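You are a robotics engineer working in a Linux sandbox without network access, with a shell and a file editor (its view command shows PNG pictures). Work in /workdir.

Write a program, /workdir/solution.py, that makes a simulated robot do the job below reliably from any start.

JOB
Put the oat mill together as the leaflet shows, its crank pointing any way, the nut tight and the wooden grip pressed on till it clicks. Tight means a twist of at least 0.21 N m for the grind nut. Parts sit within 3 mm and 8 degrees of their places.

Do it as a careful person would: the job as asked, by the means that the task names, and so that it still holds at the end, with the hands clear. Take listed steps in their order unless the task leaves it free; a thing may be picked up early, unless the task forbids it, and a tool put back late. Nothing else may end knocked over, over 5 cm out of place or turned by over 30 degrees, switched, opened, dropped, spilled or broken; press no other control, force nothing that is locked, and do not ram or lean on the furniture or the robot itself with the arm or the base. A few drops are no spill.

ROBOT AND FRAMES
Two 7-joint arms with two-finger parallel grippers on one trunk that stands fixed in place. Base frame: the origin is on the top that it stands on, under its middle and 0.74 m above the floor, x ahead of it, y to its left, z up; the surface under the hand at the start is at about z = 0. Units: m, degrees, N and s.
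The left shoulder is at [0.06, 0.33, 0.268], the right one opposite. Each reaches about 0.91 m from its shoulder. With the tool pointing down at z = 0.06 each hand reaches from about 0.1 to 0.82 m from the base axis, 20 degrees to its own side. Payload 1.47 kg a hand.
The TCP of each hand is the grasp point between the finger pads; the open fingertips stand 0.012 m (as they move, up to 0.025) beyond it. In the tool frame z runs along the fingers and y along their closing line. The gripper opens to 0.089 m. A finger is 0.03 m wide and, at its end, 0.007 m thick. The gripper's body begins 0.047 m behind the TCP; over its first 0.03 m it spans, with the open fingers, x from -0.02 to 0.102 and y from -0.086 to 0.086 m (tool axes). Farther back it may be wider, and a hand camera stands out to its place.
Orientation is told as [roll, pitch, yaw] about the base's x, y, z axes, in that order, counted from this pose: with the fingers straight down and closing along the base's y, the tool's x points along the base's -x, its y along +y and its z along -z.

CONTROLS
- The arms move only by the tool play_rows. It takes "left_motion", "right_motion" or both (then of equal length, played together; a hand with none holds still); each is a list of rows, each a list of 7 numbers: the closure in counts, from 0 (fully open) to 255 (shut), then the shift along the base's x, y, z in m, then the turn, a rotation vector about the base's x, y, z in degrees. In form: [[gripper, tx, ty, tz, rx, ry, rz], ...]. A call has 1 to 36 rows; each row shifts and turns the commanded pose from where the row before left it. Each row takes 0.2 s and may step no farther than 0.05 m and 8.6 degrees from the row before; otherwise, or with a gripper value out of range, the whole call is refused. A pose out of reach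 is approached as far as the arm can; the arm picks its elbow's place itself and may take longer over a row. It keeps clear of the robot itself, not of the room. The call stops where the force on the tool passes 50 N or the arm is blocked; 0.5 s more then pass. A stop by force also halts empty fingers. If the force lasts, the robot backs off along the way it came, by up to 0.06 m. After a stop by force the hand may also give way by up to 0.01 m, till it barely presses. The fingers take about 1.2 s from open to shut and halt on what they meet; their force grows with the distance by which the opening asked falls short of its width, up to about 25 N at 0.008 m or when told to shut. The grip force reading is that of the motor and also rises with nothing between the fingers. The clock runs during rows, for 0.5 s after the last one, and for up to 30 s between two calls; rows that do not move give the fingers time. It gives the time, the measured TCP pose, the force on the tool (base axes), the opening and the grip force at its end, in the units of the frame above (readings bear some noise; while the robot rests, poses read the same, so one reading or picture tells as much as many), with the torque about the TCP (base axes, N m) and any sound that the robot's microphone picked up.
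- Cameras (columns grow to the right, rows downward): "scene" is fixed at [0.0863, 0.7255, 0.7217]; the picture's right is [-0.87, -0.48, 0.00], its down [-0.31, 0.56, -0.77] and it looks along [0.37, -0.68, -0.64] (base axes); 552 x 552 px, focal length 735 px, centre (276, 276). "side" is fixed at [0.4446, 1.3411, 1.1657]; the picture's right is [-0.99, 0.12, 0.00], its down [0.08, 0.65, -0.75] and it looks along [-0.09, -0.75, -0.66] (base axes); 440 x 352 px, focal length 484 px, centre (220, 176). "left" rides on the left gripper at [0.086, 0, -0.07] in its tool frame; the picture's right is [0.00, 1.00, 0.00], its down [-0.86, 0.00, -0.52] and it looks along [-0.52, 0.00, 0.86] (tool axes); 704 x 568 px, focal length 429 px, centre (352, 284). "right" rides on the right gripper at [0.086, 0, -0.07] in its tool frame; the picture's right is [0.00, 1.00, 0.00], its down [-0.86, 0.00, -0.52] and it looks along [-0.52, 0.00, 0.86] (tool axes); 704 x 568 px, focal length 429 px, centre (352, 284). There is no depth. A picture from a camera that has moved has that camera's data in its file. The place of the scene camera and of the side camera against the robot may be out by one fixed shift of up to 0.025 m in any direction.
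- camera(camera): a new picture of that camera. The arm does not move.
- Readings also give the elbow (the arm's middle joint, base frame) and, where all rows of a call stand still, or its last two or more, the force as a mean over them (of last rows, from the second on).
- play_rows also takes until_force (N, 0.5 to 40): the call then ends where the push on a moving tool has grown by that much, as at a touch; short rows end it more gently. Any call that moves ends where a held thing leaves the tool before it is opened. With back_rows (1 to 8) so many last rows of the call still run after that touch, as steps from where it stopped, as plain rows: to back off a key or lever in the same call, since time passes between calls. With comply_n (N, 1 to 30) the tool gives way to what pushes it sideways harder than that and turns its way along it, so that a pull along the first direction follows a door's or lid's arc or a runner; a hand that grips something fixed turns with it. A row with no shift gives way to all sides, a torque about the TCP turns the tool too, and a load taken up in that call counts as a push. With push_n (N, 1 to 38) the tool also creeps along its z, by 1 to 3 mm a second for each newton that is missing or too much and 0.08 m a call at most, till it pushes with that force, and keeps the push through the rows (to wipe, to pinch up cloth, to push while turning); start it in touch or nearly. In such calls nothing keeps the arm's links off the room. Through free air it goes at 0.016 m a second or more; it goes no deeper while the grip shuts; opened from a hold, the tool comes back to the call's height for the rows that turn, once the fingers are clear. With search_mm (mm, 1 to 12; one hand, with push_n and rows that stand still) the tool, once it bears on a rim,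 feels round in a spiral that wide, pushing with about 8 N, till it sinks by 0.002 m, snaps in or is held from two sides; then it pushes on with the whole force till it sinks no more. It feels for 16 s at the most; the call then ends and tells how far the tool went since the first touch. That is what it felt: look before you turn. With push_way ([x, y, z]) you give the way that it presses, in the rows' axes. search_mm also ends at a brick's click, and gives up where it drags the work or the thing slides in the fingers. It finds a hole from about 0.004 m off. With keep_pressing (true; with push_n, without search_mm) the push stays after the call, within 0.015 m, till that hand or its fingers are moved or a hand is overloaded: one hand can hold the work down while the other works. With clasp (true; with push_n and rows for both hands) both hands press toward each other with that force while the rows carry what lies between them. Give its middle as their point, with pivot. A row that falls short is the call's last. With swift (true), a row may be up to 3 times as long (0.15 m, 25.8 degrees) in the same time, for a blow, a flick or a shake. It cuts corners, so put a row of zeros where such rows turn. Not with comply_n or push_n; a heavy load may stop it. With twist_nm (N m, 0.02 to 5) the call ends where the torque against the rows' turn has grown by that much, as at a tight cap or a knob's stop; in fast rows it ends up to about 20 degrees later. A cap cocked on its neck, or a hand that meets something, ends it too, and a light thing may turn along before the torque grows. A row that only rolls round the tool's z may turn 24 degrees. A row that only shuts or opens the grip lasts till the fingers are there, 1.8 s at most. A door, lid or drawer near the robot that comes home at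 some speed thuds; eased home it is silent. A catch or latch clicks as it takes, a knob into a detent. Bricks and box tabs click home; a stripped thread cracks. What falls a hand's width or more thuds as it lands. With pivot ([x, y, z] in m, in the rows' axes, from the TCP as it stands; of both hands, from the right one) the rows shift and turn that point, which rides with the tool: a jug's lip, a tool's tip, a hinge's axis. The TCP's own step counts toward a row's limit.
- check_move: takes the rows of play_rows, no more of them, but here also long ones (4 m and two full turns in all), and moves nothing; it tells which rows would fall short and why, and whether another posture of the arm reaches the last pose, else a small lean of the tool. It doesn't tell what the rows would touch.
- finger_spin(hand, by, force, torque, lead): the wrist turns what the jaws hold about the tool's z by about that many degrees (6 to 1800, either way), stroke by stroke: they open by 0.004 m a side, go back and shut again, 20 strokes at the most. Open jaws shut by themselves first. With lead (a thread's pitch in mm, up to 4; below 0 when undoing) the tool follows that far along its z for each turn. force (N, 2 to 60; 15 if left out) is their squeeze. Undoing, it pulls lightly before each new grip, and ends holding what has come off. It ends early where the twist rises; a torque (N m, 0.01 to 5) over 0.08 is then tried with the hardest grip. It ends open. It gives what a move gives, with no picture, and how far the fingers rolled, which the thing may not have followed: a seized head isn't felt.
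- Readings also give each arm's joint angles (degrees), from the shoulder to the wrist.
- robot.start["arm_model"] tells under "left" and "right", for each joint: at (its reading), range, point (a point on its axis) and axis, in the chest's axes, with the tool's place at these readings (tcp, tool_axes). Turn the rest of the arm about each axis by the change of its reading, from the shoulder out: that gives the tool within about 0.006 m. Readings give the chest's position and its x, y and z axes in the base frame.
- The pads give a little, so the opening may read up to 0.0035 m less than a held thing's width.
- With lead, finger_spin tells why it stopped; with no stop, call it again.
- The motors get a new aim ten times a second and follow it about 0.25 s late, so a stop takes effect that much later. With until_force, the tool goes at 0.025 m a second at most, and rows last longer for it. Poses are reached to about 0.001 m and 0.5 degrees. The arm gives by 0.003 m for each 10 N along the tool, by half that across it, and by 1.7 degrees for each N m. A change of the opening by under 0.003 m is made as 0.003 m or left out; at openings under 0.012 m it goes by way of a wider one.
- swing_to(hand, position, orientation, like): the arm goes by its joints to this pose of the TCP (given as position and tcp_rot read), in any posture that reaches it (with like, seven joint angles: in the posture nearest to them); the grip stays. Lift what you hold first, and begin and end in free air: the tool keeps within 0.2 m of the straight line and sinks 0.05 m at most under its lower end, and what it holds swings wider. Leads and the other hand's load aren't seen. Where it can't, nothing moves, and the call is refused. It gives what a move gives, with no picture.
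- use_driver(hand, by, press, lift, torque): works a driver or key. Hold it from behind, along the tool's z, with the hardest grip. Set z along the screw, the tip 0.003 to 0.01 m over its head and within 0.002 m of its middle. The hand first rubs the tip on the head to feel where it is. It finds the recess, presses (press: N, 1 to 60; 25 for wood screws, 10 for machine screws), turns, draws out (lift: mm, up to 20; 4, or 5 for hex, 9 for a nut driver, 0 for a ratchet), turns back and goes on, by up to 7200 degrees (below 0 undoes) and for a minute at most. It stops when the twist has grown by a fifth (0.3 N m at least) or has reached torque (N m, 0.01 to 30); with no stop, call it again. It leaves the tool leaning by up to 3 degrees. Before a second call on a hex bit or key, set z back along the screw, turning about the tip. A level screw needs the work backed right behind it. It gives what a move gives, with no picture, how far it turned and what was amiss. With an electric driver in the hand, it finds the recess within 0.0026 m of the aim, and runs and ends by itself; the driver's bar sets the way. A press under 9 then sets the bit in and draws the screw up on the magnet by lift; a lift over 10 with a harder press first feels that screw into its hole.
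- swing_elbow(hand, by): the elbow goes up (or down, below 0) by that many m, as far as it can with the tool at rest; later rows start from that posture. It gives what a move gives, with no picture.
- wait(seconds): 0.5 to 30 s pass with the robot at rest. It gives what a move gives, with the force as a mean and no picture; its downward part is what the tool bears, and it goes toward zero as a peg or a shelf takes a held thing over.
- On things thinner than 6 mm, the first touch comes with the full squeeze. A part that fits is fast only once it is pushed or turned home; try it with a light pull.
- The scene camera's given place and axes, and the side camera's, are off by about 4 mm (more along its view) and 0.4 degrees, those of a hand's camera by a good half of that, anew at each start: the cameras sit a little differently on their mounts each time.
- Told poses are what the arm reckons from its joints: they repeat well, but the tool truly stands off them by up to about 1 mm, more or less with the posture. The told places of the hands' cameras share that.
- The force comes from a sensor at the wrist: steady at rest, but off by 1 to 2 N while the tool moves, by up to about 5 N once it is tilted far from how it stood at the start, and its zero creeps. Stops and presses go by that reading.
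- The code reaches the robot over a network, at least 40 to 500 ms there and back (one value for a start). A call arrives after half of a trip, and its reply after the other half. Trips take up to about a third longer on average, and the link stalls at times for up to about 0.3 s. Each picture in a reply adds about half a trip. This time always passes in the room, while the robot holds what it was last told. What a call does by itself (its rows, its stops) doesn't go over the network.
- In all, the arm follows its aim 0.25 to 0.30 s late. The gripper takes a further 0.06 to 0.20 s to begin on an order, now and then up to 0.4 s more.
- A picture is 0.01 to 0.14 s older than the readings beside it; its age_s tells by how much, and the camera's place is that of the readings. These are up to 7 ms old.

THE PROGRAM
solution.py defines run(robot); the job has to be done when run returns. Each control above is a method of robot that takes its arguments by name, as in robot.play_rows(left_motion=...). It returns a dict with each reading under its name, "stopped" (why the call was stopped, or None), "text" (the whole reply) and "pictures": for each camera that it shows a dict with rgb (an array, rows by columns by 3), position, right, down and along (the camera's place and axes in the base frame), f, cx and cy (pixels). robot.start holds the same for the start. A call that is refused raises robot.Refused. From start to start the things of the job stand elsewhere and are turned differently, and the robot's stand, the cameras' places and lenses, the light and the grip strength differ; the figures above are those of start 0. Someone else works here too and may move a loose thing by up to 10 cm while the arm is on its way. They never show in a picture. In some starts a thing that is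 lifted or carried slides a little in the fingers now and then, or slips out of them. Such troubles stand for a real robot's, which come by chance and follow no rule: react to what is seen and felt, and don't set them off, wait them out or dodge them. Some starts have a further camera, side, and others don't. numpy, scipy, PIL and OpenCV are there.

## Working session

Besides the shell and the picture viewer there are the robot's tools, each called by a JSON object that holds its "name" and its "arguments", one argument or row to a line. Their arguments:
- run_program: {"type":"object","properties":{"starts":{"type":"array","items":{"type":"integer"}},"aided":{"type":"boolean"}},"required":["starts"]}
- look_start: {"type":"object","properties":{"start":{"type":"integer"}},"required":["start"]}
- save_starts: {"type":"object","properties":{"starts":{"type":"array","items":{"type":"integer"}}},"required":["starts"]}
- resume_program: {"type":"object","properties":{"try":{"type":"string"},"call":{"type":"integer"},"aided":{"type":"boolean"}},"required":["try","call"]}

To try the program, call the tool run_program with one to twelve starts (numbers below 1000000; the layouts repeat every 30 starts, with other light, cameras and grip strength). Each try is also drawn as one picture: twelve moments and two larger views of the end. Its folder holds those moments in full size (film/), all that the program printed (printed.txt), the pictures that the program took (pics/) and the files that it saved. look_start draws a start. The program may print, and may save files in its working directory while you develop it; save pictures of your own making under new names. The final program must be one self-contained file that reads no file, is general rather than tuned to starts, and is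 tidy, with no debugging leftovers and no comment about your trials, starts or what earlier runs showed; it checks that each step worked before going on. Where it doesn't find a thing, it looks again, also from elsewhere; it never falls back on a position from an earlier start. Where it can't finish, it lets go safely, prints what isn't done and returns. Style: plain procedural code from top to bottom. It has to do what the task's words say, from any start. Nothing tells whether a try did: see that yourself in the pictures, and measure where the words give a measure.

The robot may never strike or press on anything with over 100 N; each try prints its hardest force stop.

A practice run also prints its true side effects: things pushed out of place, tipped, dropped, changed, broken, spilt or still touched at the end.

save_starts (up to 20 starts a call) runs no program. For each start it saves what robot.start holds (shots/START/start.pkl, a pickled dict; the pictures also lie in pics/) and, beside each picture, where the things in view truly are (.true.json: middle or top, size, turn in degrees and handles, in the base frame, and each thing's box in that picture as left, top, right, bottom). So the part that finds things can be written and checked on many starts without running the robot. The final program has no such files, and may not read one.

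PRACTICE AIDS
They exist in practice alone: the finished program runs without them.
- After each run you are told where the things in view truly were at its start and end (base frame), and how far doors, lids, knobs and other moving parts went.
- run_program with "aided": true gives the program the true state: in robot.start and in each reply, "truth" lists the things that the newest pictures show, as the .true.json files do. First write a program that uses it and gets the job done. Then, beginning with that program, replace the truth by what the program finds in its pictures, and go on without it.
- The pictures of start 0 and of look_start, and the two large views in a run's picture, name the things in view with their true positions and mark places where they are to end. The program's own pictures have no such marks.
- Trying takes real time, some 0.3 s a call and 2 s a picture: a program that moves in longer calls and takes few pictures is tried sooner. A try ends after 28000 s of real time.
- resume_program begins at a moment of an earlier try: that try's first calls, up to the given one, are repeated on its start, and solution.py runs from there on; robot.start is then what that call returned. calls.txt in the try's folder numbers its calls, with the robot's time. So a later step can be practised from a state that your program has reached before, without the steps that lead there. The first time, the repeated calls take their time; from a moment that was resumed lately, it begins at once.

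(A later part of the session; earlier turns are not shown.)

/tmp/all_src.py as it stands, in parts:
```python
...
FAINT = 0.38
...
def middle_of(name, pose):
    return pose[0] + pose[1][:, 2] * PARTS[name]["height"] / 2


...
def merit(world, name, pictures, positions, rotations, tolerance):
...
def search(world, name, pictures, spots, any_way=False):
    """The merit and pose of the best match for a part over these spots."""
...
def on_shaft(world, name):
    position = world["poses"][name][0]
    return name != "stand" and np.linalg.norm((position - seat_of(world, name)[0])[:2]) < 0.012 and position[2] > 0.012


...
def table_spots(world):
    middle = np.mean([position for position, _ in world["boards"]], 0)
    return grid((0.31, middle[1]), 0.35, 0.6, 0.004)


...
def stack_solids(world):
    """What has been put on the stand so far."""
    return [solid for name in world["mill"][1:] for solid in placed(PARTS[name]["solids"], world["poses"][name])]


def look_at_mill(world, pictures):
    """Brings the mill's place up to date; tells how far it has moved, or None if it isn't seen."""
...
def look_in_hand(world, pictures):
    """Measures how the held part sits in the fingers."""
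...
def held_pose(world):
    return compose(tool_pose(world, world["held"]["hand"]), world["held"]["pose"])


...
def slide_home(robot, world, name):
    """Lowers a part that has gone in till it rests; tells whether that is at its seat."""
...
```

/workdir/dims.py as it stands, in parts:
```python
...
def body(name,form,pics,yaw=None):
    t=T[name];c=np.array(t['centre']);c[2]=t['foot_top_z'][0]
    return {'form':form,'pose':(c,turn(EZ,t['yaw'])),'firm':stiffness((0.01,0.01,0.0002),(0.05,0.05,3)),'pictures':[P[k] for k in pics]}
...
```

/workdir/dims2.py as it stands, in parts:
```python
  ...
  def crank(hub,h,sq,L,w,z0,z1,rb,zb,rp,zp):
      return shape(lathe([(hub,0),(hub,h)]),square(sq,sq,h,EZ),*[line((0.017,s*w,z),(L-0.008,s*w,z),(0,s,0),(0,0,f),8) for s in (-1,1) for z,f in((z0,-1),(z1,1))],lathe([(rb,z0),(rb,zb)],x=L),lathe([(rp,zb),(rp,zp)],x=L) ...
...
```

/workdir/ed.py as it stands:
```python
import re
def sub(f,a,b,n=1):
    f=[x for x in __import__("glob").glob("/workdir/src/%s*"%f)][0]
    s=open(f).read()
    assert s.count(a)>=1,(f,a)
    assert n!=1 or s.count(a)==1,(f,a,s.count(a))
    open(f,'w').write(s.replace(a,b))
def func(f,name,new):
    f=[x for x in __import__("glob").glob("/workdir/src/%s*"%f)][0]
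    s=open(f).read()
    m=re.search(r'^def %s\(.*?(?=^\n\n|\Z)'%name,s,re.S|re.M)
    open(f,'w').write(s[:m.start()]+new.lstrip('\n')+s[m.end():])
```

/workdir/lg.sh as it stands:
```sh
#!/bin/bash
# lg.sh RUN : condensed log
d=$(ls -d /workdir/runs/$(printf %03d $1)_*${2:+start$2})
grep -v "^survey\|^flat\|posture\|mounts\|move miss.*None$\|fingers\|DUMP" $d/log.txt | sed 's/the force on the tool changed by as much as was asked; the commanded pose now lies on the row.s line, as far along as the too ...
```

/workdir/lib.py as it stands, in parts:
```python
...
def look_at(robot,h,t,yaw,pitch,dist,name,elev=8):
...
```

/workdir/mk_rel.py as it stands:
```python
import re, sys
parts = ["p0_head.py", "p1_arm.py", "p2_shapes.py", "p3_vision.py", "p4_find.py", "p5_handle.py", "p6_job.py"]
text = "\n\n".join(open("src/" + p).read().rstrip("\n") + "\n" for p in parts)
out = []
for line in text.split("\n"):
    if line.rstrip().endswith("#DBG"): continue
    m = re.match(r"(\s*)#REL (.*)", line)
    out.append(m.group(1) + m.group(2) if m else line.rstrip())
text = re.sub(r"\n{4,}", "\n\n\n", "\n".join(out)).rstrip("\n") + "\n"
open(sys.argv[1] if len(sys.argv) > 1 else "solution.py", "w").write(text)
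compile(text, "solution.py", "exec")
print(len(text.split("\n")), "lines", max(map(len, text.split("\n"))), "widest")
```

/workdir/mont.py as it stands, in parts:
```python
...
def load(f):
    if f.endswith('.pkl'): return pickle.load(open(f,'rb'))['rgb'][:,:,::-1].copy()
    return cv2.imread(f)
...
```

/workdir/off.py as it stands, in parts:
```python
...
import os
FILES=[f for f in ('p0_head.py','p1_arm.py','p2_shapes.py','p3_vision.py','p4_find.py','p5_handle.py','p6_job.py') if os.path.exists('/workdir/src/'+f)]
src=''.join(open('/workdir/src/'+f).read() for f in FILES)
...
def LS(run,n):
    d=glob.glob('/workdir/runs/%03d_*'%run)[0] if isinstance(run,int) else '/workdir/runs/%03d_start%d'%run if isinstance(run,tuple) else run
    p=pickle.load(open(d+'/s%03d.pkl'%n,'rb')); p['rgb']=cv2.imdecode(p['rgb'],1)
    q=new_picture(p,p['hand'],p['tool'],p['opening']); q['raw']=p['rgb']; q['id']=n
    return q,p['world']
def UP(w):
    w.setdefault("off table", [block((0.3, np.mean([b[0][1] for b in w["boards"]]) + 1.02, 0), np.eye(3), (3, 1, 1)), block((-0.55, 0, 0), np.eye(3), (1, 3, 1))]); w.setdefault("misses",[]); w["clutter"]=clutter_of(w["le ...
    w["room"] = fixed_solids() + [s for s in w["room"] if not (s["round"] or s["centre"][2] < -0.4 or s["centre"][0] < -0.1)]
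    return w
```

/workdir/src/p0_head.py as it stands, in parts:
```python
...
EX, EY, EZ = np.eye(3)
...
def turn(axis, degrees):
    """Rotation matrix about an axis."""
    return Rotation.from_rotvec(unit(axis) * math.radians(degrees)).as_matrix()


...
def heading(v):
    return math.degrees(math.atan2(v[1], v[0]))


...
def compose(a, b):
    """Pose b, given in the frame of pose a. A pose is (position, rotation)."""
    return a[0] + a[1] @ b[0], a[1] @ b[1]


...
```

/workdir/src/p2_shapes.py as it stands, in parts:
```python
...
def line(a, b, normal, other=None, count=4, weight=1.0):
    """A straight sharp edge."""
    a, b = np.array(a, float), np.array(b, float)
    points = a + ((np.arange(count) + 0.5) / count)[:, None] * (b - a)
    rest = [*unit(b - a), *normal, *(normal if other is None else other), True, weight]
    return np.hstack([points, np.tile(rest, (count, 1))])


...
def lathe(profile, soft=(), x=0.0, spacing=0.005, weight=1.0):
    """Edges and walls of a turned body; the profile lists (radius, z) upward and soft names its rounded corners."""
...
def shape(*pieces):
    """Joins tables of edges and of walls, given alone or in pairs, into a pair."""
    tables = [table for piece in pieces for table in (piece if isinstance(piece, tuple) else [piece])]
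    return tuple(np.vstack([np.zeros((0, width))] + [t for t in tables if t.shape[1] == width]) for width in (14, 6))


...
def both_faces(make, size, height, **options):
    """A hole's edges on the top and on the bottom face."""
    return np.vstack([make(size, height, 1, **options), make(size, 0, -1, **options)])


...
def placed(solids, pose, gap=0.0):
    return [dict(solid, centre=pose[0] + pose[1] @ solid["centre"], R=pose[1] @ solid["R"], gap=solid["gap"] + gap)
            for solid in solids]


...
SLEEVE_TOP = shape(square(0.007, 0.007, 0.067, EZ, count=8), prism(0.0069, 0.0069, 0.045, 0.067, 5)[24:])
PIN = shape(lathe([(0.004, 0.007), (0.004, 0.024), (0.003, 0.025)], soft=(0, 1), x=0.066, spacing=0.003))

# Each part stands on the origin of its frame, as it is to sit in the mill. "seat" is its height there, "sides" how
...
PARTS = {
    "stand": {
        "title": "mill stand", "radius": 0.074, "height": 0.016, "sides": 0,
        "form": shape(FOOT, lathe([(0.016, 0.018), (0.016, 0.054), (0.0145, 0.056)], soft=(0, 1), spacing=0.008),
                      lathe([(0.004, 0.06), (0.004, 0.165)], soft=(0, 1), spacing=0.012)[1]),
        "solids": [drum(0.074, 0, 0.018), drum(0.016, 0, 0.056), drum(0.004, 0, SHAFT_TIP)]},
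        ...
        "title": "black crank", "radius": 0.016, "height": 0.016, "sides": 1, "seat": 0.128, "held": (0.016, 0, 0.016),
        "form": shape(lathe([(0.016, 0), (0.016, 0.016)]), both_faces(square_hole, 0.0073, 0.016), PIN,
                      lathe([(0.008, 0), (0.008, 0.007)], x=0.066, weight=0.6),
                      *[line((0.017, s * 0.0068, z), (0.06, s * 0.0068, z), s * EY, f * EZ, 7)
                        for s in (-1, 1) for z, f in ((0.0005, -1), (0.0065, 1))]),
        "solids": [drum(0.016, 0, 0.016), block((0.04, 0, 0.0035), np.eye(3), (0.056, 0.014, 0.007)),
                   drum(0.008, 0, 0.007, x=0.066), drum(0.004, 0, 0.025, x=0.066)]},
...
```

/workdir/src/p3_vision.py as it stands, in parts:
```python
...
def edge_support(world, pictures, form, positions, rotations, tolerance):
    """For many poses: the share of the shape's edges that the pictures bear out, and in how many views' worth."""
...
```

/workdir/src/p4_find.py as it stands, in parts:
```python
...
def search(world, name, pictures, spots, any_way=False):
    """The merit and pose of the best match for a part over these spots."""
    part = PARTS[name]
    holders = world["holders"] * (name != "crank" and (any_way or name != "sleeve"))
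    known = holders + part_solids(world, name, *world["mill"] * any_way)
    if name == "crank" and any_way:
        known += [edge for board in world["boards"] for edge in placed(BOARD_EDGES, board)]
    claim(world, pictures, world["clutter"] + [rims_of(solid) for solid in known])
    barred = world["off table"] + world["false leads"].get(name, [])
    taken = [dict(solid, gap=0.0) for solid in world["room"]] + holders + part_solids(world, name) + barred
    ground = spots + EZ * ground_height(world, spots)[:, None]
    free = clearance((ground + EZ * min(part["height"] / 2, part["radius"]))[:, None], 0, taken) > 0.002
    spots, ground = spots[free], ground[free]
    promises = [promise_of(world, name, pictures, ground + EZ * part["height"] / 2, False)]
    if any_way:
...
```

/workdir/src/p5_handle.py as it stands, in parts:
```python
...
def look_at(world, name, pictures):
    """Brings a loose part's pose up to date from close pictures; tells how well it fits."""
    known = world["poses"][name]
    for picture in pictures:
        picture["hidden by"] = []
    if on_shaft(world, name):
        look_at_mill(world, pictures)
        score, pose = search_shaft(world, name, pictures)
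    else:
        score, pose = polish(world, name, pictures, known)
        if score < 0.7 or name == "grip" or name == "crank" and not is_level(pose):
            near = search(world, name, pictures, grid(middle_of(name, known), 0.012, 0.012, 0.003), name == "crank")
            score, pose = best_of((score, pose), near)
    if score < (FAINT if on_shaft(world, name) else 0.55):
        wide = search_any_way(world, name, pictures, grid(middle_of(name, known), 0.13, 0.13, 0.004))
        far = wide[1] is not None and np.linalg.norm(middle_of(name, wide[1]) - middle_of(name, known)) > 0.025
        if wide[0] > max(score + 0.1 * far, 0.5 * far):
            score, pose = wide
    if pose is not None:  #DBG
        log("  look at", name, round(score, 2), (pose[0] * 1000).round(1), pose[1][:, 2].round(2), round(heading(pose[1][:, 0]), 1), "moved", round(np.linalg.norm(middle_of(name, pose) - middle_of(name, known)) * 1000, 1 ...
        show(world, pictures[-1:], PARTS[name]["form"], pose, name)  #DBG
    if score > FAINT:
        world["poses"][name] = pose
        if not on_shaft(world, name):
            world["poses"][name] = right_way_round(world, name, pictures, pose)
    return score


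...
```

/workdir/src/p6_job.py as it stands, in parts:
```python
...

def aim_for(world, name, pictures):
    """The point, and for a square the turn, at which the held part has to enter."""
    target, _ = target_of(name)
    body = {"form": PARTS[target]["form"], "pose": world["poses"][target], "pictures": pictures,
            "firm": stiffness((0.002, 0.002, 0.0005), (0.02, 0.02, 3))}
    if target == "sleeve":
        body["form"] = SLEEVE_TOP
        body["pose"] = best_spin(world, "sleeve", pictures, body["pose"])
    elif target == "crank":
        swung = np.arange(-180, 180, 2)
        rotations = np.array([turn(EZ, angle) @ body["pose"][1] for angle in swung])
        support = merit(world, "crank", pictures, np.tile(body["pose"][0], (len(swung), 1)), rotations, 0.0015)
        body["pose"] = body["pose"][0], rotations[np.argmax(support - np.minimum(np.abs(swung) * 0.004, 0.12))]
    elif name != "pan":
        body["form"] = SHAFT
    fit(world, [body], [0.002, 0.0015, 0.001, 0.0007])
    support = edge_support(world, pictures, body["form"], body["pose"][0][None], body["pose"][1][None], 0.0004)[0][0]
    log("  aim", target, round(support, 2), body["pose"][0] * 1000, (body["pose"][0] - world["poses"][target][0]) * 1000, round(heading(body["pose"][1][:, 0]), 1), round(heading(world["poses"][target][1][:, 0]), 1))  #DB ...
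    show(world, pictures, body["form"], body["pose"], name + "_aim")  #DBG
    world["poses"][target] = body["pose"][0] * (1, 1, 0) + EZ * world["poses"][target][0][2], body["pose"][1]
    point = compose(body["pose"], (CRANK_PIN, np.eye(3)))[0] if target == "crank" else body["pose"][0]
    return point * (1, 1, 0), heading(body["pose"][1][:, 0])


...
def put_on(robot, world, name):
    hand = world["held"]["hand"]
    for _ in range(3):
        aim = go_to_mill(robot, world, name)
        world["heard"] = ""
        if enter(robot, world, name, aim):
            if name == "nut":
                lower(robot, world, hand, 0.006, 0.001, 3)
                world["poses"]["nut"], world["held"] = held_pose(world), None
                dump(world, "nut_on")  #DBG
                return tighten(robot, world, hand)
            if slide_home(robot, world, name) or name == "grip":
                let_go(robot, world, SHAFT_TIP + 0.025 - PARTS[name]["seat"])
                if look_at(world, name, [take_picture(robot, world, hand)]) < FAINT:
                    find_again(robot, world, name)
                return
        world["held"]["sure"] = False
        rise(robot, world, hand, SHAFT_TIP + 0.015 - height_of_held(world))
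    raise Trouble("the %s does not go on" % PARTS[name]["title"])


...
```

View /workdir/v/b.png

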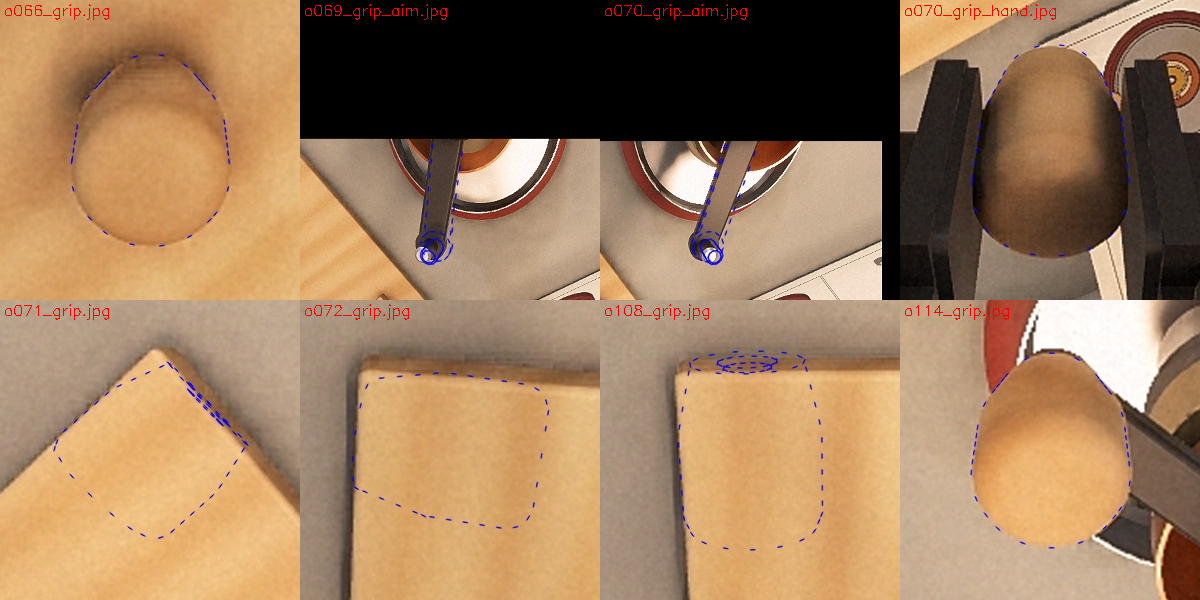

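View /workdir/v/a.png

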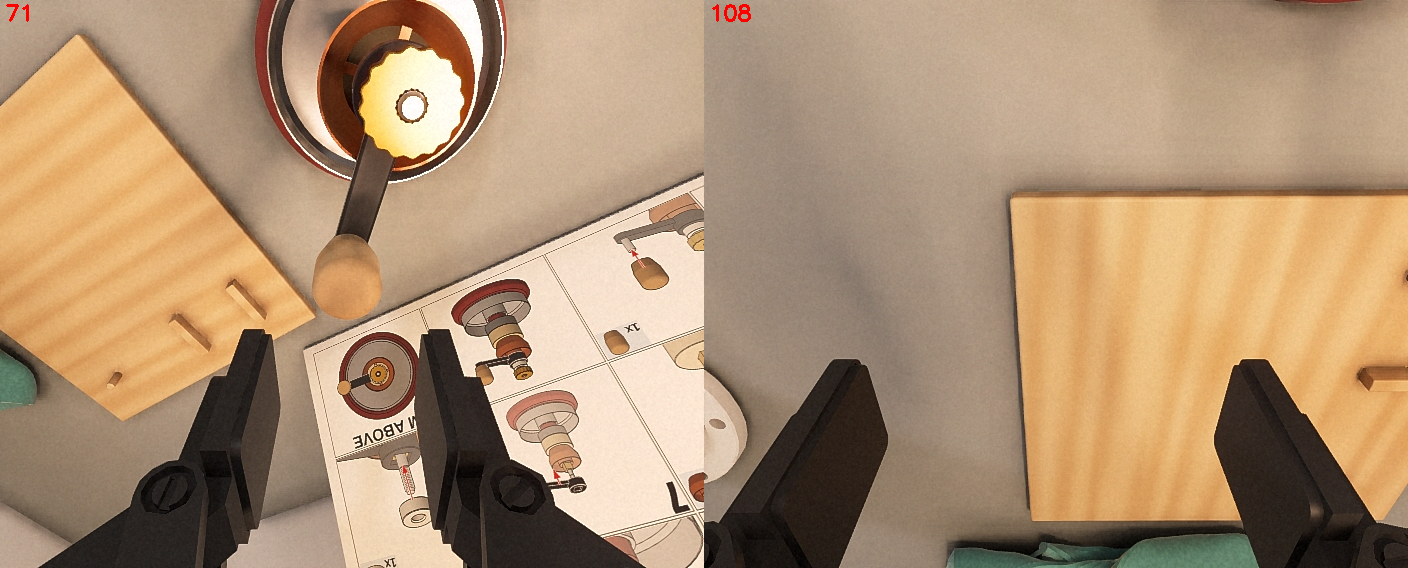

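```bash
cd /workdir && cp -r src src_run38 && python3 - <<'E'
from ed import *
sub('p2_shapes.py','''PIN = shape(lathe([(0.004, 0.007), (0.004, 0.024), (0.003, 0.025)], soft=(0, 1), x=0.066, spacing=0.003))
''','''CRANK_ARM = shape(lathe([(0.004, 0.007), (0.004, 0.024), (0.003, 0.025)], soft=(0, 1), x=0.066, spacing=0.003),
                  lathe([(0.008, 0), (0.008, 0.007)], x=0.066, weight=0.6),
                  *[line((0.017, s * 0.0068, z), (0.06, s * 0.0068, z), s * EY, f * EZ, 7)
                    for s in (-1, 1) for z, f in ((0.0005, -1), (0.0065, 1))])
''')
sub('p2_shapes.py','''both_faces(square_hole, 0.0073, 0.016), PIN,
                      lathe([(0.008, 0), (0.008, 0.007)], x=0.066, weight=0.6),
                      *[line((0.017, s * 0.0068, z), (0.06, s * 0.0068, z), s * EY, f * EZ, 7)
                        for s in (-1, 1) for z, f in ((0.0005, -1), (0.0065, 1))]),
''','''both_faces(square_hole, 0.0073, 0.016), CRANK_ARM),
''')
sub('p6','''        swung = np.arange(-180, 180, 2)
        rotations = np.array([turn(EZ, angle) @ body["pose"][1] for angle in swung])
        support = merit(world, "crank", pictures, np.tile(body["pose"][0], (len(swung), 1)), rotations, 0.0015)
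        body["pose"] = body["pose"][0], rotations[np.argmax(support - np.minimum(np.abs(swung) * 0.004, 0.12))]
''','''        body["pose"] = best_swing(world, pictures, body["pose"])
''')
sub('p6','''def aim_for(''','''def best_swing(world, pictures, pose):
    """Swings the crank round the shaft till its arm fits."""
    for swung, tolerance in ((np.arange(-180, 180, 2), 0.0015), (np.arange(-5, 5.1, 0.25), 0.0004)):
        rotations = np.array([turn(EZ, angle) @ pose[1] for angle in swung])
        support, views = edge_support(world, pictures, CRANK_ARM, np.tile(pose[0], (len(swung), 1)), rotations, tolerance)
        support *= np.minimum(views / len(pictures) / 0.7, 1)
        pose = pose[0], rotations[np.argmax(support - np.minimum(np.abs(swung) * 0.004, 0.15))]
    return pose


def aim_for(''')
sub('p6','''            if slide_home(robot, world, name) or name == "grip":
''','''            if name == "grip":
                hub = world["poses"]["crank"][0]
                world["poses"]["crank"] = hub, turn(EZ, heading(held_pose(world)[0] - hub))
            if slide_home(robot, world, name) or name == "grip":
''')
sub('p4','''    if name == "crank" and any_way:
''','''    if name == "grip" or name == "crank" and any_way:
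''')
E
grep -n "\bPIN\b" src/p*.py
cat > t_pin.py <<'E'
exec(open('off.py').read())
import re
def show(*a): pass
for d in sorted(glob.glob('runs/02[4-9]_start*')+glob.glob('runs/03[0-8]_start*')):
    if not os.path.exists(d+'/log.txt'): continue
    L=open(d+'/log.txt').read()
    m=re.search(r'aim crank.*',L)
    if not m: continue
    ns=[int(x) for x in re.findall(r'picture (\d+)',L[:m.start()])][-2:]
    try: pics=[LS(d,n)[0] for n in ns]; w=LS(d,ns[1])[1]
    except Exception as e: print(d,e); continue
    out=[]
    def log(*a): out.append(a)
    look_in_hand(w,pics)
    for p in pics: p['hidden by']=placed(PARTS['grip']['solids'],compose(p['tool'],w['held']['pose']),0.002)+stack_solids(w)
    look_at_mill(w,pics); out.clear()
    aim_for(w,'grip',pics); a=out[0]; o=m.group().split()
    print(d[5:],'old',o[2],o[-2],'new',a[2],a[5],'prior',a[6],'SEARCH' in L[m.end():m.end()+900])
E
python3 t_pin.py
```

```text
026_start0 old 0.73 -50.3 new 0.73 -50.2 prior -49.0 True
026_start1 old 0.7 -21.5 new 0.69 -21.5 prior -21.1 False
026_start2 old 0.46 -30.5 new 0.46 -30.4 prior -31.6 True
026_start3 old 0.7 -39.7 new 0.7 -39.5 prior -36.8 True
026_start4 old 0.54 -31.8 new 0.53 -31.9 prior -31.1 False
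026_start5 old 0.75 -129.5 new 0.76 -129.2 prior -129.3 False
026_start6 old 0.71 -31.1 new 0.72 -31.1 prior -29.5 False
029_start10 old 0.69 -107.5 new 0.68 -107.5 prior -107.3 False
029_start15 old 0.63 -46.6 new 0.64 -46.5 prior -45.9 False
029_start21 old 0.07 -0.1 new 0.69 -30.4 prior -31.6 False
029_start26 old 0.59 -31.0 new 0.54 -31.1 prior -32.0 False
029_start27 old 0.67 -32.7 new 0.67 -32.7 prior -28.0 False
029_start8 old 0.73 -28.1 new 0.73 -28.1 prior -27.1 False
029_start9 old 0.74 -42.1 new 0.71 -41.9 prior -41.7 False
030_start11 old 0.75 -45.7 new 0.75 -45.7 prior -45.1 False
030_start12 old 0.69 -133.0 new 0.69 -133.0 prior -132.6 False
030_start14 old 0.67 -42.2 new 0.68 -42.0 prior -41.6 False
030_start19 old 0.69 -37.7 new 0.69 -37.7 prior -37.0 True
030_start28 old 0.7 -31.0 new 0.71 -31.0 prior -31.3 True
030_start7 old 0.68 -32.0 new 0.67 -31.8 prior -31.2 False
031_start18 old 0.63 -119.7 new 0.65 -119.2 prior -119.5 False
031_start20 old 0.66 -106.3 new 0.66 -106.6 prior -106.5 False
031_start23 old 0.75 -29.4 new 0.75 -29.3 prior -28.8 False
031_start25 old 0.67 -121.9 new 0.67 -122.0 prior -121.3 False
031_start29 old 0.68 -121.0 new 0.69 -121.0 prior -120.2 False
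035_start1 old 0.63 -15.1 new 0.62 -15.0 prior -14.9 True
035_start21 old 0.55 -123.9 new 0.68 -122.7 prior -123.8 True
038_start218 old 0.62 -42.9 new 0.62 -43.0 prior -28.8 False
038_start219 old 0.67 -48.8 new 0.67 -48.7 prior -48.5 False
038_start220 old 0.7 -29.9 new 0.68 -29.9 prior -28.8 False
038_start221 old 0.7 -45.4 new 0.7 -45.4 prior -45.0 False
038_start222 old 0.71 -135.4 new 0.71 -135.6 prior -135.0 False
038_start223 old 0.71 -32.0 new 0.71 -32.0 prior -31.9 False
038_start224 old 0.24 -43.2 new 0.71 -46.0 prior -43.9 True
038_start225 old 0.71 -44.9 new 0.69 -44.8 prior -44.8 False
```

```bash
cd /workdir && cat > t_gsurvey.py <<'E'
exec(open('off.py').read())
def log(*a): pass
from multiprocessing import Pool
def one(d):
    w=pickle.load(open(d+'/world_pan.pkl','rb')); w=UP(w)
    pics=[LS(d,n)[0] for n in range(1,7)]
    T={}
    for n in range(1,7): T.update(LS(d,n)[1]['truth'])
    t=T['wooden grip']; old=w['poses'].pop('grip',None)
    s,p=search(w,'grip',pics,table_spots(w))
    others=[m for m,c in w['dbg'] if np.linalg.norm(c-t['centre'])>0.02]
    return d[5:],round(s,2),((middle_of('grip',p)-t['centre'])*1000).round(1),'old',old and ((middle_of('grip',old)-t['centre'])*1000).round(1),'best false',max(others,default=0)
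ds={}
for d in sorted(glob.glob('runs/02[4-9]_start*')+glob.glob('runs/03[0-7]_start*')):
    if os.path.exists(d+'/world_pan.pkl') and os.path.exists(d+'/s006.pkl') and LS(d,1)[1].get('truth'): ds[int(d.split('start')[1])%30]=d
with Pool(2) as P:
    for r in P.map(one,list(ds.values())): print(*r)
p,w=LS((38,224),71); print(look_at(w,'grip',[p]),w['poses']['grip'][0])
E
OMP_NUM_THREADS=1 python3 t_gsurvey.py; rm -f o071_grip.jpg
```

```text
033_start0 0.92 [ 0.8 -0.6  0.4] old [0.9 0.1 0.4] best false 0
035_start1 0.87 [-0.1 -1.  -3.6] old [-1.2 -0.7 -3.6] best false 0
037_start2 0.65 [-1.8 -0.7  0.4] old [-2.2 -0.7  0.4] best false 0
036_start3 0.79 [1.  1.2 0.4] old [1.1 1.4 0.4] best false 0
033_start4 0.6 [-1.5 -0.3 -0. ] old [-5.2 -0.3 -2.6] best false 0
037_start5 0.81 [-0.7  0.3  0.4] old [-0.6  0.1  0.4] best false 0
033_start6 0.82 [-1.1 -0.2  0.4] old [-0.5 -0.3  0.4] best false 0
035_start8 0.72 [ 1.6 -1.2  0.4] old [ 2.2 -0.9  0.4] best false 0
036_start10 0.72 [0.6 0.  0.4] old [0.4 0.  0.4] best false 0
036_start15 1.03 [ 0.  -0.8  0.4] old [ 0.5 -0.4  0.4] best false 0
037_start17 0.68 [-1.5 -0.   0.4] old [-1.6 -0.   0.4] best false 0
035_start21 0.68 [-2.9  1.9  0.4] old [-3.1  1.8  0.4] best false 0
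037_start22 0.64 [-0.3 -0.1  0.4] old [-0.5 -0.1  0.4] best false 0
034_start23 0.56 [-3.  -0.6  0.4] old [-1.8 -2.2  0.4] best false 0
029_start26 0.78 [1.  0.  0.4] old [ 0.8 -0.1  0.4] best false 0
036_start27 0.67 [ 1.9 -0.8  0.4] old [ 1.8 -1.3  0.4] best false 0
030_start28 0.66 [-0.7 -0.1  0.4] old [-0.6 -0.   0.4] best false 0
037_start9 0.77 [ 0.6 -0.5  0.4] old [ 0.  -0.2  0.4] best false 0
030_start11 0.99 [ 1.4 -0.9  0.4] old [ 1.8 -0.3  0.4] best false 0
037_start12 1.01 [0.2 0.6 0.4] old [-0.1  1.2  0.4] best false 0
031_start13 0.73 [0.1 0.7 0.4] old [-0.1  0.7  0.4] best false 0
030_start14 0.65 [ 0.1 -0.7  0.4] old [ 0.6 -0.1  0.4] best false 0
030_start19 0.69 [-1.   0.   0.4] old [-0.8 -0.1  0.4] best false 0
034_start7 0.72 [-0.4 -0.7  0.4] old [-0.5 -0.4  0.4] best false 0
031_start16 0.65 [-0.7 -1.  -1.2] old [-0.6 -1.9 -1.2] best false 0.43
031_start18 0.61 [3.1 2.1 0.4] old [-1.5  4.5  0.4] best false 0
031_start20 0.68 [-0.8  0.4  0.4] old [-0.8  0.5  0.4] best false 0
034_start24 0.63 [ 1.6 -1.5  0.4] old [ 1.3 -1.   0.4] best false 0
034_start25 0.71 [-0.9 -0.   0.4] old [-1.1  0.   0.4] best false 0
037_start29 0.63 [-0.7 -0.9  0.4] old [-0.1 -1.   0.4] best false 0
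0.5890319246486873 [ 0.4648 -0.131   0.0112]
```

```bash
cd /workdir && python3 - <<'E'
from ed import *
sub('p5','''    if score < (FAINT if on_shaft(world, name) else 0.55):
''','''    if score < 0.55 and not on_shaft(world, name):
''')
E
W=150 ./lg.sh 38 222 | grep -B4 -A6 "MISHAP\|left the tool" | grep -v "picture\| mill \[\|on shaft" | head -40; echo; W=150 ./lg.sh 35 15 | sed -n '/DROP nut/,$p' | grep -v "picture\| mill \[\|on shaft\|lower" | head -40
```

```text
 look at pan 0.91 [408.2 456.6 10.2] [-0. -0. 1.] -0.0 moved 0.2 
 at grasp None 0.84 0.1 [ 0. -0.1 0.1]
 closed 0.0397 [-0.2 -0.8 0.4] hold [-11.4187 0. 36.0534] was y 0.28877257202797324
 move miss [-0.3 -0.2 0.2 -0. 0. -0.1] r6: the held thing left the tool; the commanded pose is now the 
 lifted 0.0173 [ 0.4 -0.1 0. ]
--
 look at sleeve 0.98 [ 417.7 -195.1 10. ] [-0. 0. 1.] 0.7 moved 0.2 
 at grasp None 1.02 1.0 [ 0.2 0. -0.3]
 closed 0.0141 [-0.1 -0.2 -0.1] hold [ 0.5806 0. 67.88 ] was y 0.055220290303137354
 move miss [ 0.3 0.6 -6. 0.1 -0.1 -0.1] r6: the held thing left the tool; the commanded pose is now the
 lifted 0.0 [-0.2 0.1 -0.5]
--
 in hand 0.0 0.67 [ 4.2375 -0.348 1.1802] [ -0.0709 -14.3023 -0.6282]
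 in hand 0.05 0.83 [ 1.3765 -0.2579 0.7466] [ 0.01 -7.4253 0.134 ]
 set down grip lean 57 tilt -6.0 75
swing off stopped (right hand): the held thing left the tool [ 95.3218 20.6112 -42.841 127.3499 -17.2656 70.1757 143.1362] [ 93.2 20.1 -40.6 127.1 -18
find again grip right 0.76 (array([ 0.341, -0.125, 0.021]), array([-0.34, 0.93, 0.14])) 

DROP nut 1 [ 0.3463 -0.0766 0.1838]
find again nut right 0.44 (array([0.086, 0.026, 0.007]), array([-0.57, 0.33, 0.76])) ERR [ 20.1 -12.7 4.2] tilt 40/0
find again nut left 0.51 (array([0.078, 0.04 , 0.014]), array([-0.91, 0.41, 0.12])) ERR [9.7 2.2 7.3] tilt 83/0
find again nut right 0.51 (array([0.078, 0.04 , 0.014]), array([-0.91, 0.41, 0.12])) ERR [9.7 2.2 7.3] tilt 83/0
find again nut left 0.58 (array([0.071, 0.053, 0.014]), array([-0.49, -0.85, 0.19])) ERR [5. 5.7 7.4] tilt 78/0
 look at nut 0.58 [70.8 42.4 4.2] [-0.49 0.05 0.87] 179.7 moved 6.1 ERR [5.1 1.8 2.7] tilt 29/0
 look at nut 0.34 [65.6 40.9 2.1] [-0.21 0.12 0.97] 178.0 moved 3.4 ERR [2. 0.8 1.4] tilt 13/0
 look at nut 0.09 [70.7 41.7 4.9] [-0.54 0.15 0.83] -179.9 moved 0.6 ERR [4.7 1.8 3.1] tilt 33/0
MISHAP the grind nut is not where it seemed to be
find again nut left 0.36 (array([0.493, 0.179, 0.02 ]), array([ 0.82, -0.04, 0.56])) ERR [437.5 137.3 16.2] tilt 55/0
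find again nut right 0.47 (array([0.085, 0.024, 0.006]), array([-0.49, 0.41, 0.77])) ERR [ 19. -14. 4.2] tilt 39/0
find again nut left 0.48 (array([0.489, 0.189, 0.02 ]), array([0.82, 0.05, 0.57])) ERR [433. 148.7 16.3] tilt 55/0
find again nut right 0.48 (array([0.489, 0.189, 0.02 ]), array([0.82, 0.05, 0.57])) ERR [433. 148.7 16.3] tilt 55/0
 look at nut 0.54 [490. 177.5 18.9] [0.82 0.1 0.56] -1.2 moved 11.5 ERR [434.2 137.3 15.1] tilt 55/0
 look at nut 0.4 [489.3 160.3 26.5] [-0.12 0.99 -0.11] -78.5 moved 13.3 ERR [426.5 126.7 17.7] tilt 96/0
 grasp nut left (180, 70, True) direct False 9.74 of 19 total 10.32 [102. -45. -91. 138. -33. 38. 130.] 0.0887
 look at nut 0.33 [489.6 160.3 26.4] [-0.11 0.99 -0.1 ] -78.3 moved 0.3 ERR [426.8 126.7 17.6] tilt 95/0
 look at nut 0.55 [495. 190.1 18.9] [ 0.09 -0.76 0.65] -90.4 moved 18.2 ERR [433.6 143.4 15.7] tilt 49/0
 look at nut 0.5 [496.3 189. 18.5] [ 0.08 -0.74 0.67] -90.2 moved 1.6 ERR [434.9 142.4 15.5] tilt 48/0
 at grasp None 0.64 6.6 [-0.2 -0.2 0.1]
 look at nut 0.57 [497.4 186.1 20.8] [ 0.1 -0.85 0.52] -90.9 moved 5.3 ERR [436.1 138.7 16.7] tilt 58/0
 look at nut 0.32 [497.2 185.7 20.5] [ 0.09 -0.84 0.53] -90.8 moved 0.5 ERR [435.8 138.4 16.5] tilt 58/0
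 look at nut 0.51 [484.5 283.8 24.7] [0.99 0.1 0.12] 3.6 moved 105.1 ERR [429.9 243.6 17.6] tilt 83/0
 grasp nut left (180, 50, True) direct False 7.66 of 37 total 9.45 [ 32. 36. -37. 92. 21. 93. -6.] 0.0887
 look at nut 0.39 [484.6 282.8 24.4] [0.99 0.11 0.13] 3.6 moved 1.0 ERR [430. 242.6 17.3] tilt 82/0
 look at nut 0.57 [525.1 189. 13. ] [-0.83 0.01 0.56] -179.9 moved 99.6 ERR [456.8 148.1 9.2] tilt 55/0
 look at nut 0.52 [407.8 147.7 26.3] [-0.15 0.98 -0.11] -79.6 moved 117.5 ERR [344.6 114.1 17.5] tilt 96/0
 look at nut 0.48 [408.4 147.7 26.5] [-0.08 0.99 -0.12] -79.7 moved 1.2 ERR [345.8 114.1 17.6] tilt 96/0
 grasp nut left (180, 70, True) direct False 9.92 of 17 total 12.63 [ 42. -14. -27. 153. 34. 35. 82.] 0.0887
 look at nut 0.3 [407.8 147.4 26.8] [-0.06 0.99 -0.13] -80.1 moved 0.6 ERR [345.4 113.8 17.9] tilt 97/0
 look at nut 0.54 [405.2 176.4 17.7] [ 0.03 -0.7 0.72] -90.8 moved 16.5 ERR [343.4 130.2 15. ] tilt 44/0
 look at nut 0.24 [410.9 173.6 11.9] [ 0.09 -0.75 0.65] -90.5 moved 9.3 ERR [349.6 127. 8.8] tilt 49/0
 look at nut 0.4 [405.3 179.7 17.7] [ 0.08 -0.7 0.71] -90.9 moved 3.3 ERR [343.9 133.5 15. ] tilt 45/0
 look at nut 0.43 [403.6 174.9 20.4] [ 0.1 -0.84 0.54] -90.8 moved 6.3 ERR [342.4 127.6 16.4] tilt 57/0
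 look at nut 0.53 [299.2 174.8 19. ] [-0.77 -0.06 0.64] 179.7 moved 111.0 ERR [231.5 133.4 15.8] tilt 50/0
 grasp nut left (180, 50, True) direct False 7.58 of 128 total 11.24 [ 48. -31. -12. 162. -10. 50. -133.] 0.0887
 look at nut 0.45 [298.4 181.8 19.1] [-0.76 -0.06 0.64] 179.8 moved 7.1 ERR [230.7 140.4 15.9] tilt 50/0
 look at nut 0.59 [419.3 169.1 16.1] [0.61 0.09 0.79] 0.2 moved 130.4 ERR [361.8 128.8 14. ] tilt 37/0
 look at nut 0.58 [483.2 175. 17.8] [0.7 0.09 0.7 ] 0.3 moved 64.9 ERR [426.5 134.7 15.1] tilt 45/0
 look at nut 0.35 [485.3 175.2 15.8] [0.65 0.03 0.76] -0.0 moved 2.4 ERR [428.2 134.4 13.5] tilt 40/0
```

```bash
cd /workdir && python3 - <<'E'
from ed import *
sub('p4','''    if name == "grip" or name == "crank" and any_way:
''','''    if any_way or name == "grip":
''')
E
W=150 ./lg.sh 35 8 | sed -n '/DROP nut/,$p' | grep -v " mill \[\|on shaft\|lower" | cut -c1-150 | head -36; grep -l "" runs/0[23]*/printed.txt | while read f; do grep -H "Stopped" $f | cut -c1-130; done
```

```text
DROP nut 2 [ 0.2547 -0.1092 0.1842]
 picture 79 right t 793.8 cpu 157 02:32:54
 picture 80 right t 798.1 cpu 157 02:32:57
 picture 81 right t 801.5 cpu 157 02:32:59
find again nut right 0.46 (array([ 0.246, -0.148, 0.035]), array([-0.96, 0.26, 0.04])) ERR [ 3.8 -0.6 0.1] tilt 87/90
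 picture 82 left t 814.4 cpu 162 02:33:14
 picture 83 left t 817.4 cpu 162 02:33:16
 picture 84 left t 821.0 cpu 163 02:33:19
find again nut left 0.48 (array([0.415, 0.269, 0.027]), array([-0.99, -0. , -0.13])) ERR [172.8 414.2 -9.1] tilt 97/90
 picture 85 right t 833.7 cpu 168 02:33:32
 picture 86 right t 836.7 cpu 168 02:33:34
 picture 87 right t 840.2 cpu 168 02:33:36
find again nut right 0.53 (array([ 0.228, -0.143, 0.035]), array([ 0.96, -0.27, -0.01])) ERR [0.7 0.4 0.1] tilt 90/90
 picture 88 left t 852.8 cpu 174 02:33:49
 picture 89 left t 855.9 cpu 174 02:33:51
 picture 90 left t 859.4 cpu 174 02:33:53
find again nut left 0.53 (array([ 0.228, -0.143, 0.035]), array([ 0.96, -0.27, -0.01])) ERR [0.7 0.4 0.1] tilt 90/90
 picture 91 right t 872.0 cpu 179 02:34:05
 look at nut 0.62 [ 169.7 -264.2 25.4] [ 1. -0.02 -0.02] 178.6 moved 133.7 ERR [ -57.8 -119.4 -9.8] tilt 91/90
 picture 92 right t 888.0 cpu 181 02:34:18
 look at nut 0.33 [ 169.7 -263.3 26.1] [ 1. -0.01 0.02] -0.7 moved 1.4 ERR [ -57.8 -118.4 -8.8] tilt 88/90
 look at nut 0.25 [ 195.6 -274.5 18.3] [-0.86 0.01 0.51] -179.6 moved 15.9 ERR [ -45.8 -129.4 -12.9] tilt 59/90
MISHAP the grind nut is not where it seemed to be
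 picture 93 right t 904.2 cpu 186 02:34:36
 picture 94 right t 907.7 cpu 187 02:34:38
 picture 95 right t 911.1 cpu 187 02:34:41
find again nut right 0.44 (array([ 0.228, -0.144, 0.035]), array([ 0.97, -0.23, 0.03])) ERR [ 0.7 -0.5 0.1] tilt 88/90
 picture 96 left t 923.3 cpu 191 02:34:53
 picture 97 left t 927.1 cpu 191 02:34:55
 picture 98 left t 930.7 cpu 191 02:34:58
find again nut left 0.44 (array([ 0.228, -0.144, 0.035]), array([ 0.97, -0.23, 0.03])) ERR [ 0.7 -0.5 0.1] tilt 88/90
 picture 99 right t 942.5 cpu 196 02:35:11
 picture 100 right t 945.5 cpu 196 02:35:14
 picture 101 right t 949.0 cpu 196 02:35:17
find again nut right 0.52 (array([ 0.229, -0.143, 0.035]), array([ 0.96, -0.27, -0. ])) ERR [ 0.9 0.4 -0. ] tilt 90/90
 picture 102 left t 961.7 cpu 201 02:35:30
runs/022_start0/printed.txt:Stopped, as the square drive sleeve is not in its place. Not done: square drive sleeve, beige runner s
runs/023_start0/printed.txt:Stopped, as the square drive sleeve is not found. Not done: square drive sleeve, beige runner stone, c
runs/024_start0/printed.txt:Stopped, as the beige runner stone can't be put on with this hold. Not done: beige runner stone, coppe
runs/024_start1/printed.txt:Stopped, as the grind nut can't be put on with this hold. Not done: grind nut, wooden grip.
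runs/024_start2/printed.txt:Stopped, as the grind nut can't be put on with this hold. Not done: grind nut, wooden grip.
runs/024_start3/printed.txt:Stopped, as the fingers can't get round the white collar. Not done: white collar, grind nut, wooden gr
runs/026_start8/printed.txt:Stopped, as the white collar is not in its place. Not done: white collar, grind nut, wooden grip.
runs/028_start8/printed.txt:Stopped, as the arm does not get over the white collar. Not done: white collar, grind nut, wooden grip
runs/029_start22/printed.txt:Stopped, as the fingers can't get round the white collar. Not done: white collar, grind nut, wooden g
runs/029_start28/printed.txt:Stopped, as the fingers can't get round the white collar. Not done: white collar, grind nut, wooden g
runs/030_start13/printed.txt:Stopped, as the fingers can't get round the wooden grip. Not done: wooden grip.
runs/030_start17/printed.txt:Stopped, as the fingers can't get round the white collar. Not done: white collar, grind nut, wooden g
runs/031_start13/printed.txt:Stopped, as the fingers can't get round the copper hopper. Not done: copper hopper, black crank, whit
runs/031_start16/printed.txt:Stopped, as the fingers can't get round the square drive sleeve. Not done: square drive sleeve, beige
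runs/031_start24/printed.txt:Stopped, as the fingers can't get round the square drive sleeve. Not done: square drive sleeve, beige
runs/033_start2/printed.txt:Stopped, as the grey bed stone is not where it seemed to be. Not done: grey bed stone, square drive sl
runs/033_start4/printed.txt:Stopped, as the grey bed stone is not where it seemed to be. Not done: grey bed stone, square drive sl
runs/035_start10/printed.txt:Stopped, as the fingers can't get round the black crank. Not done: black crank, white collar, grind n
runs/035_start15/printed.txt:Stopped, as the grind nut is not where it seemed to be. Not done: grind nut, wooden grip.
runs/035_start3/printed.txt:Stopped, as the black crank can't be put on with this hold. Not done: black crank, white collar, grind
runs/035_start8/printed.txt:Stopped, as the fingers can't get round the grind nut. Not done: grind nut, wooden grip.
runs/036_start12/printed.txt:Stopped, as the fingers can't get round the black crank. Not done: black crank, white collar, grind n
runs/037_start17/printed.txt:Stopped, as the fingers can't get round the black crank. Not done: black crank, white collar, grind n
runs/037_start9/printed.txt:Stopped, as the fingers can't get round the black crank. Not done: black crank, white collar, grind nu
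```

```bash
cd /workdir && ls && wc -l src/* && diff -r src src_run38 | head -150
```

```text
__pycache__
arm.py
build.sh
cal20.pkl
cl.py
col.py
dev.py
dims.py
dims2.py
dims3.py
dims4.py
e1.py
e2.py
e3.py
e4.py
e5.py
e6.py
e7.py
e8.py
ed.py
kin.py
lg.sh
lib.py
mk.sh
mk_rel.py
mont.py
o035_sleeve.jpg
o046_crank.jpg
o048_crank.jpg
o049_crank.jpg
o051_crank.jpg
off.py
om.py
ov_arm.py
pic.py
pics
release.py
res.sh
runs
shots
show_truth.py
show_truth2.py
solution.py
src
src_ctx3
src_run26
src_run29
src_run32
src_run35
src_run37
src_run38
start0
t_a.py
t_b.py
t_bulge.py
t_c.py
t_ccol.py
t_crank.py
t_crank2.py
t_crank3.py
t_d.py
t_e.py
t_edge.py
t_edge2.py
t_enc.py
t_f.py
t_find.py
t_g.py
t_groove.py
t_gsurvey.py
t_h.py
t_hand.py
t_hold.py
t_i.py
t_j.py
t_k.py
t_l.py
t_leaf.py
t_leaf2.py
t_leaf3.py
t_m.py
t_p9.py
t_pin.py
true_mounts.pkl
v
    85 src/p0_head.py
   386 src/p1_arm.py
    71 src/p2_shapes.bak
   192 src/p2_shapes.py
   195 src/p3_vision.py
   405 src/p4_find.py
   723 src/p5_handle.py
   345 src/p6_job.py
    12 src/x_check.py
    55 src/x_close.py
    28 src/x_fine.py
    17 src/x_nut.py
    25 src/x_survey.py
    25 src/x_swing.py
  2564 total
diff -r src/p2_shapes.py src_run38/p2_shapes.py
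117,120c117
< CRANK_ARM = shape(lathe([(0.004, 0.007), (0.004, 0.024), (0.003, 0.025)], soft=(0, 1), x=0.066, spacing=0.003),
<                   lathe([(0.008, 0), (0.008, 0.007)], x=0.066, weight=0.6),
<                   *[line((0.017, s * 0.0068, z), (0.06, s * 0.0068, z), s * EY, f * EZ, 7)
<                     for s in (-1, 1) for z, f in ((0.0005, -1), (0.0065, 1))])
---
> PIN = shape(lathe([(0.004, 0.007), (0.004, 0.024), (0.003, 0.025)], soft=(0, 1), x=0.066, spacing=0.003))
158c155,158
<         "form": shape(lathe([(0.016, 0), (0.016, 0.016)]), both_faces(square_hole, 0.0073, 0.016), CRANK_ARM),
---
>         "form": shape(lathe([(0.016, 0), (0.016, 0.016)]), both_faces(square_hole, 0.0073, 0.016), PIN,
>                       lathe([(0.008, 0), (0.008, 0.007)], x=0.066, weight=0.6),
>                       *[line((0.017, s * 0.0068, z), (0.06, s * 0.0068, z), s * EY, f * EZ, 7)
>                         for s in (-1, 1) for z, f in ((0.0005, -1), (0.0065, 1))]),
diff -r src/p4_find.py src_run38/p4_find.py
262c262
<     if any_way or name == "grip":
---
>     if name == "crank" and any_way:
diff -r src/p5_handle.py src_run38/p5_handle.py
169c169
<     if score < 0.55 and not on_shaft(world, name):
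---
>     if score < (FAINT if on_shaft(world, name) else 0.55):
diff -r src/p6_job.py src_run38/p6_job.py
14,23d13
< def best_swing(world, pictures, pose):
<     """Swings the crank round the shaft till its arm fits."""
<     for swung, tolerance in ((np.arange(-180, 180, 2), 0.0015), (np.arange(-5, 5.1, 0.25), 0.0004)):
<         rotations = np.array([turn(EZ, angle) @ pose[1] for angle in swung])
<         support, views = edge_support(world, pictures, CRANK_ARM, np.tile(pose[0], (len(swung), 1)), rotations, tolerance)
<         support *= np.minimum(views / len(pictures) / 0.7, 1)
<         pose = pose[0], rotations[np.argmax(support - np.minimum(np.abs(swung) * 0.004, 0.15))]
<     return pose
< 
< 
33c23,26
<         body["pose"] = best_swing(world, pictures, body["pose"])
---
>         swung = np.arange(-180, 180, 2)
>         rotations = np.array([turn(EZ, angle) @ body["pose"][1] for angle in swung])
>         support = merit(world, "crank", pictures, np.tile(body["pose"][0], (len(swung), 1)), rotations, 0.0015)
>         body["pose"] = body["pose"][0], rotations[np.argmax(support - np.minimum(np.abs(swung) * 0.004, 0.12))]
210,212d202
<             if name == "grip":
<                 hub = world["poses"]["crank"][0]
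<                 world["poses"]["crank"] = hub, turn(EZ, heading(held_pose(world)[0] - hub))
```

```bash
cd /workdir && python3 mk_rel.py solution.py && wc solution.py && grep -n "DBG\|#REL\|open(\|pickle\|imwrite" solution.py; python3 -c "import ast;ast.parse(open('solution.py').read())"
```

```text
2222 lines 130 widest
  2221  14419 115421 solution.py
```

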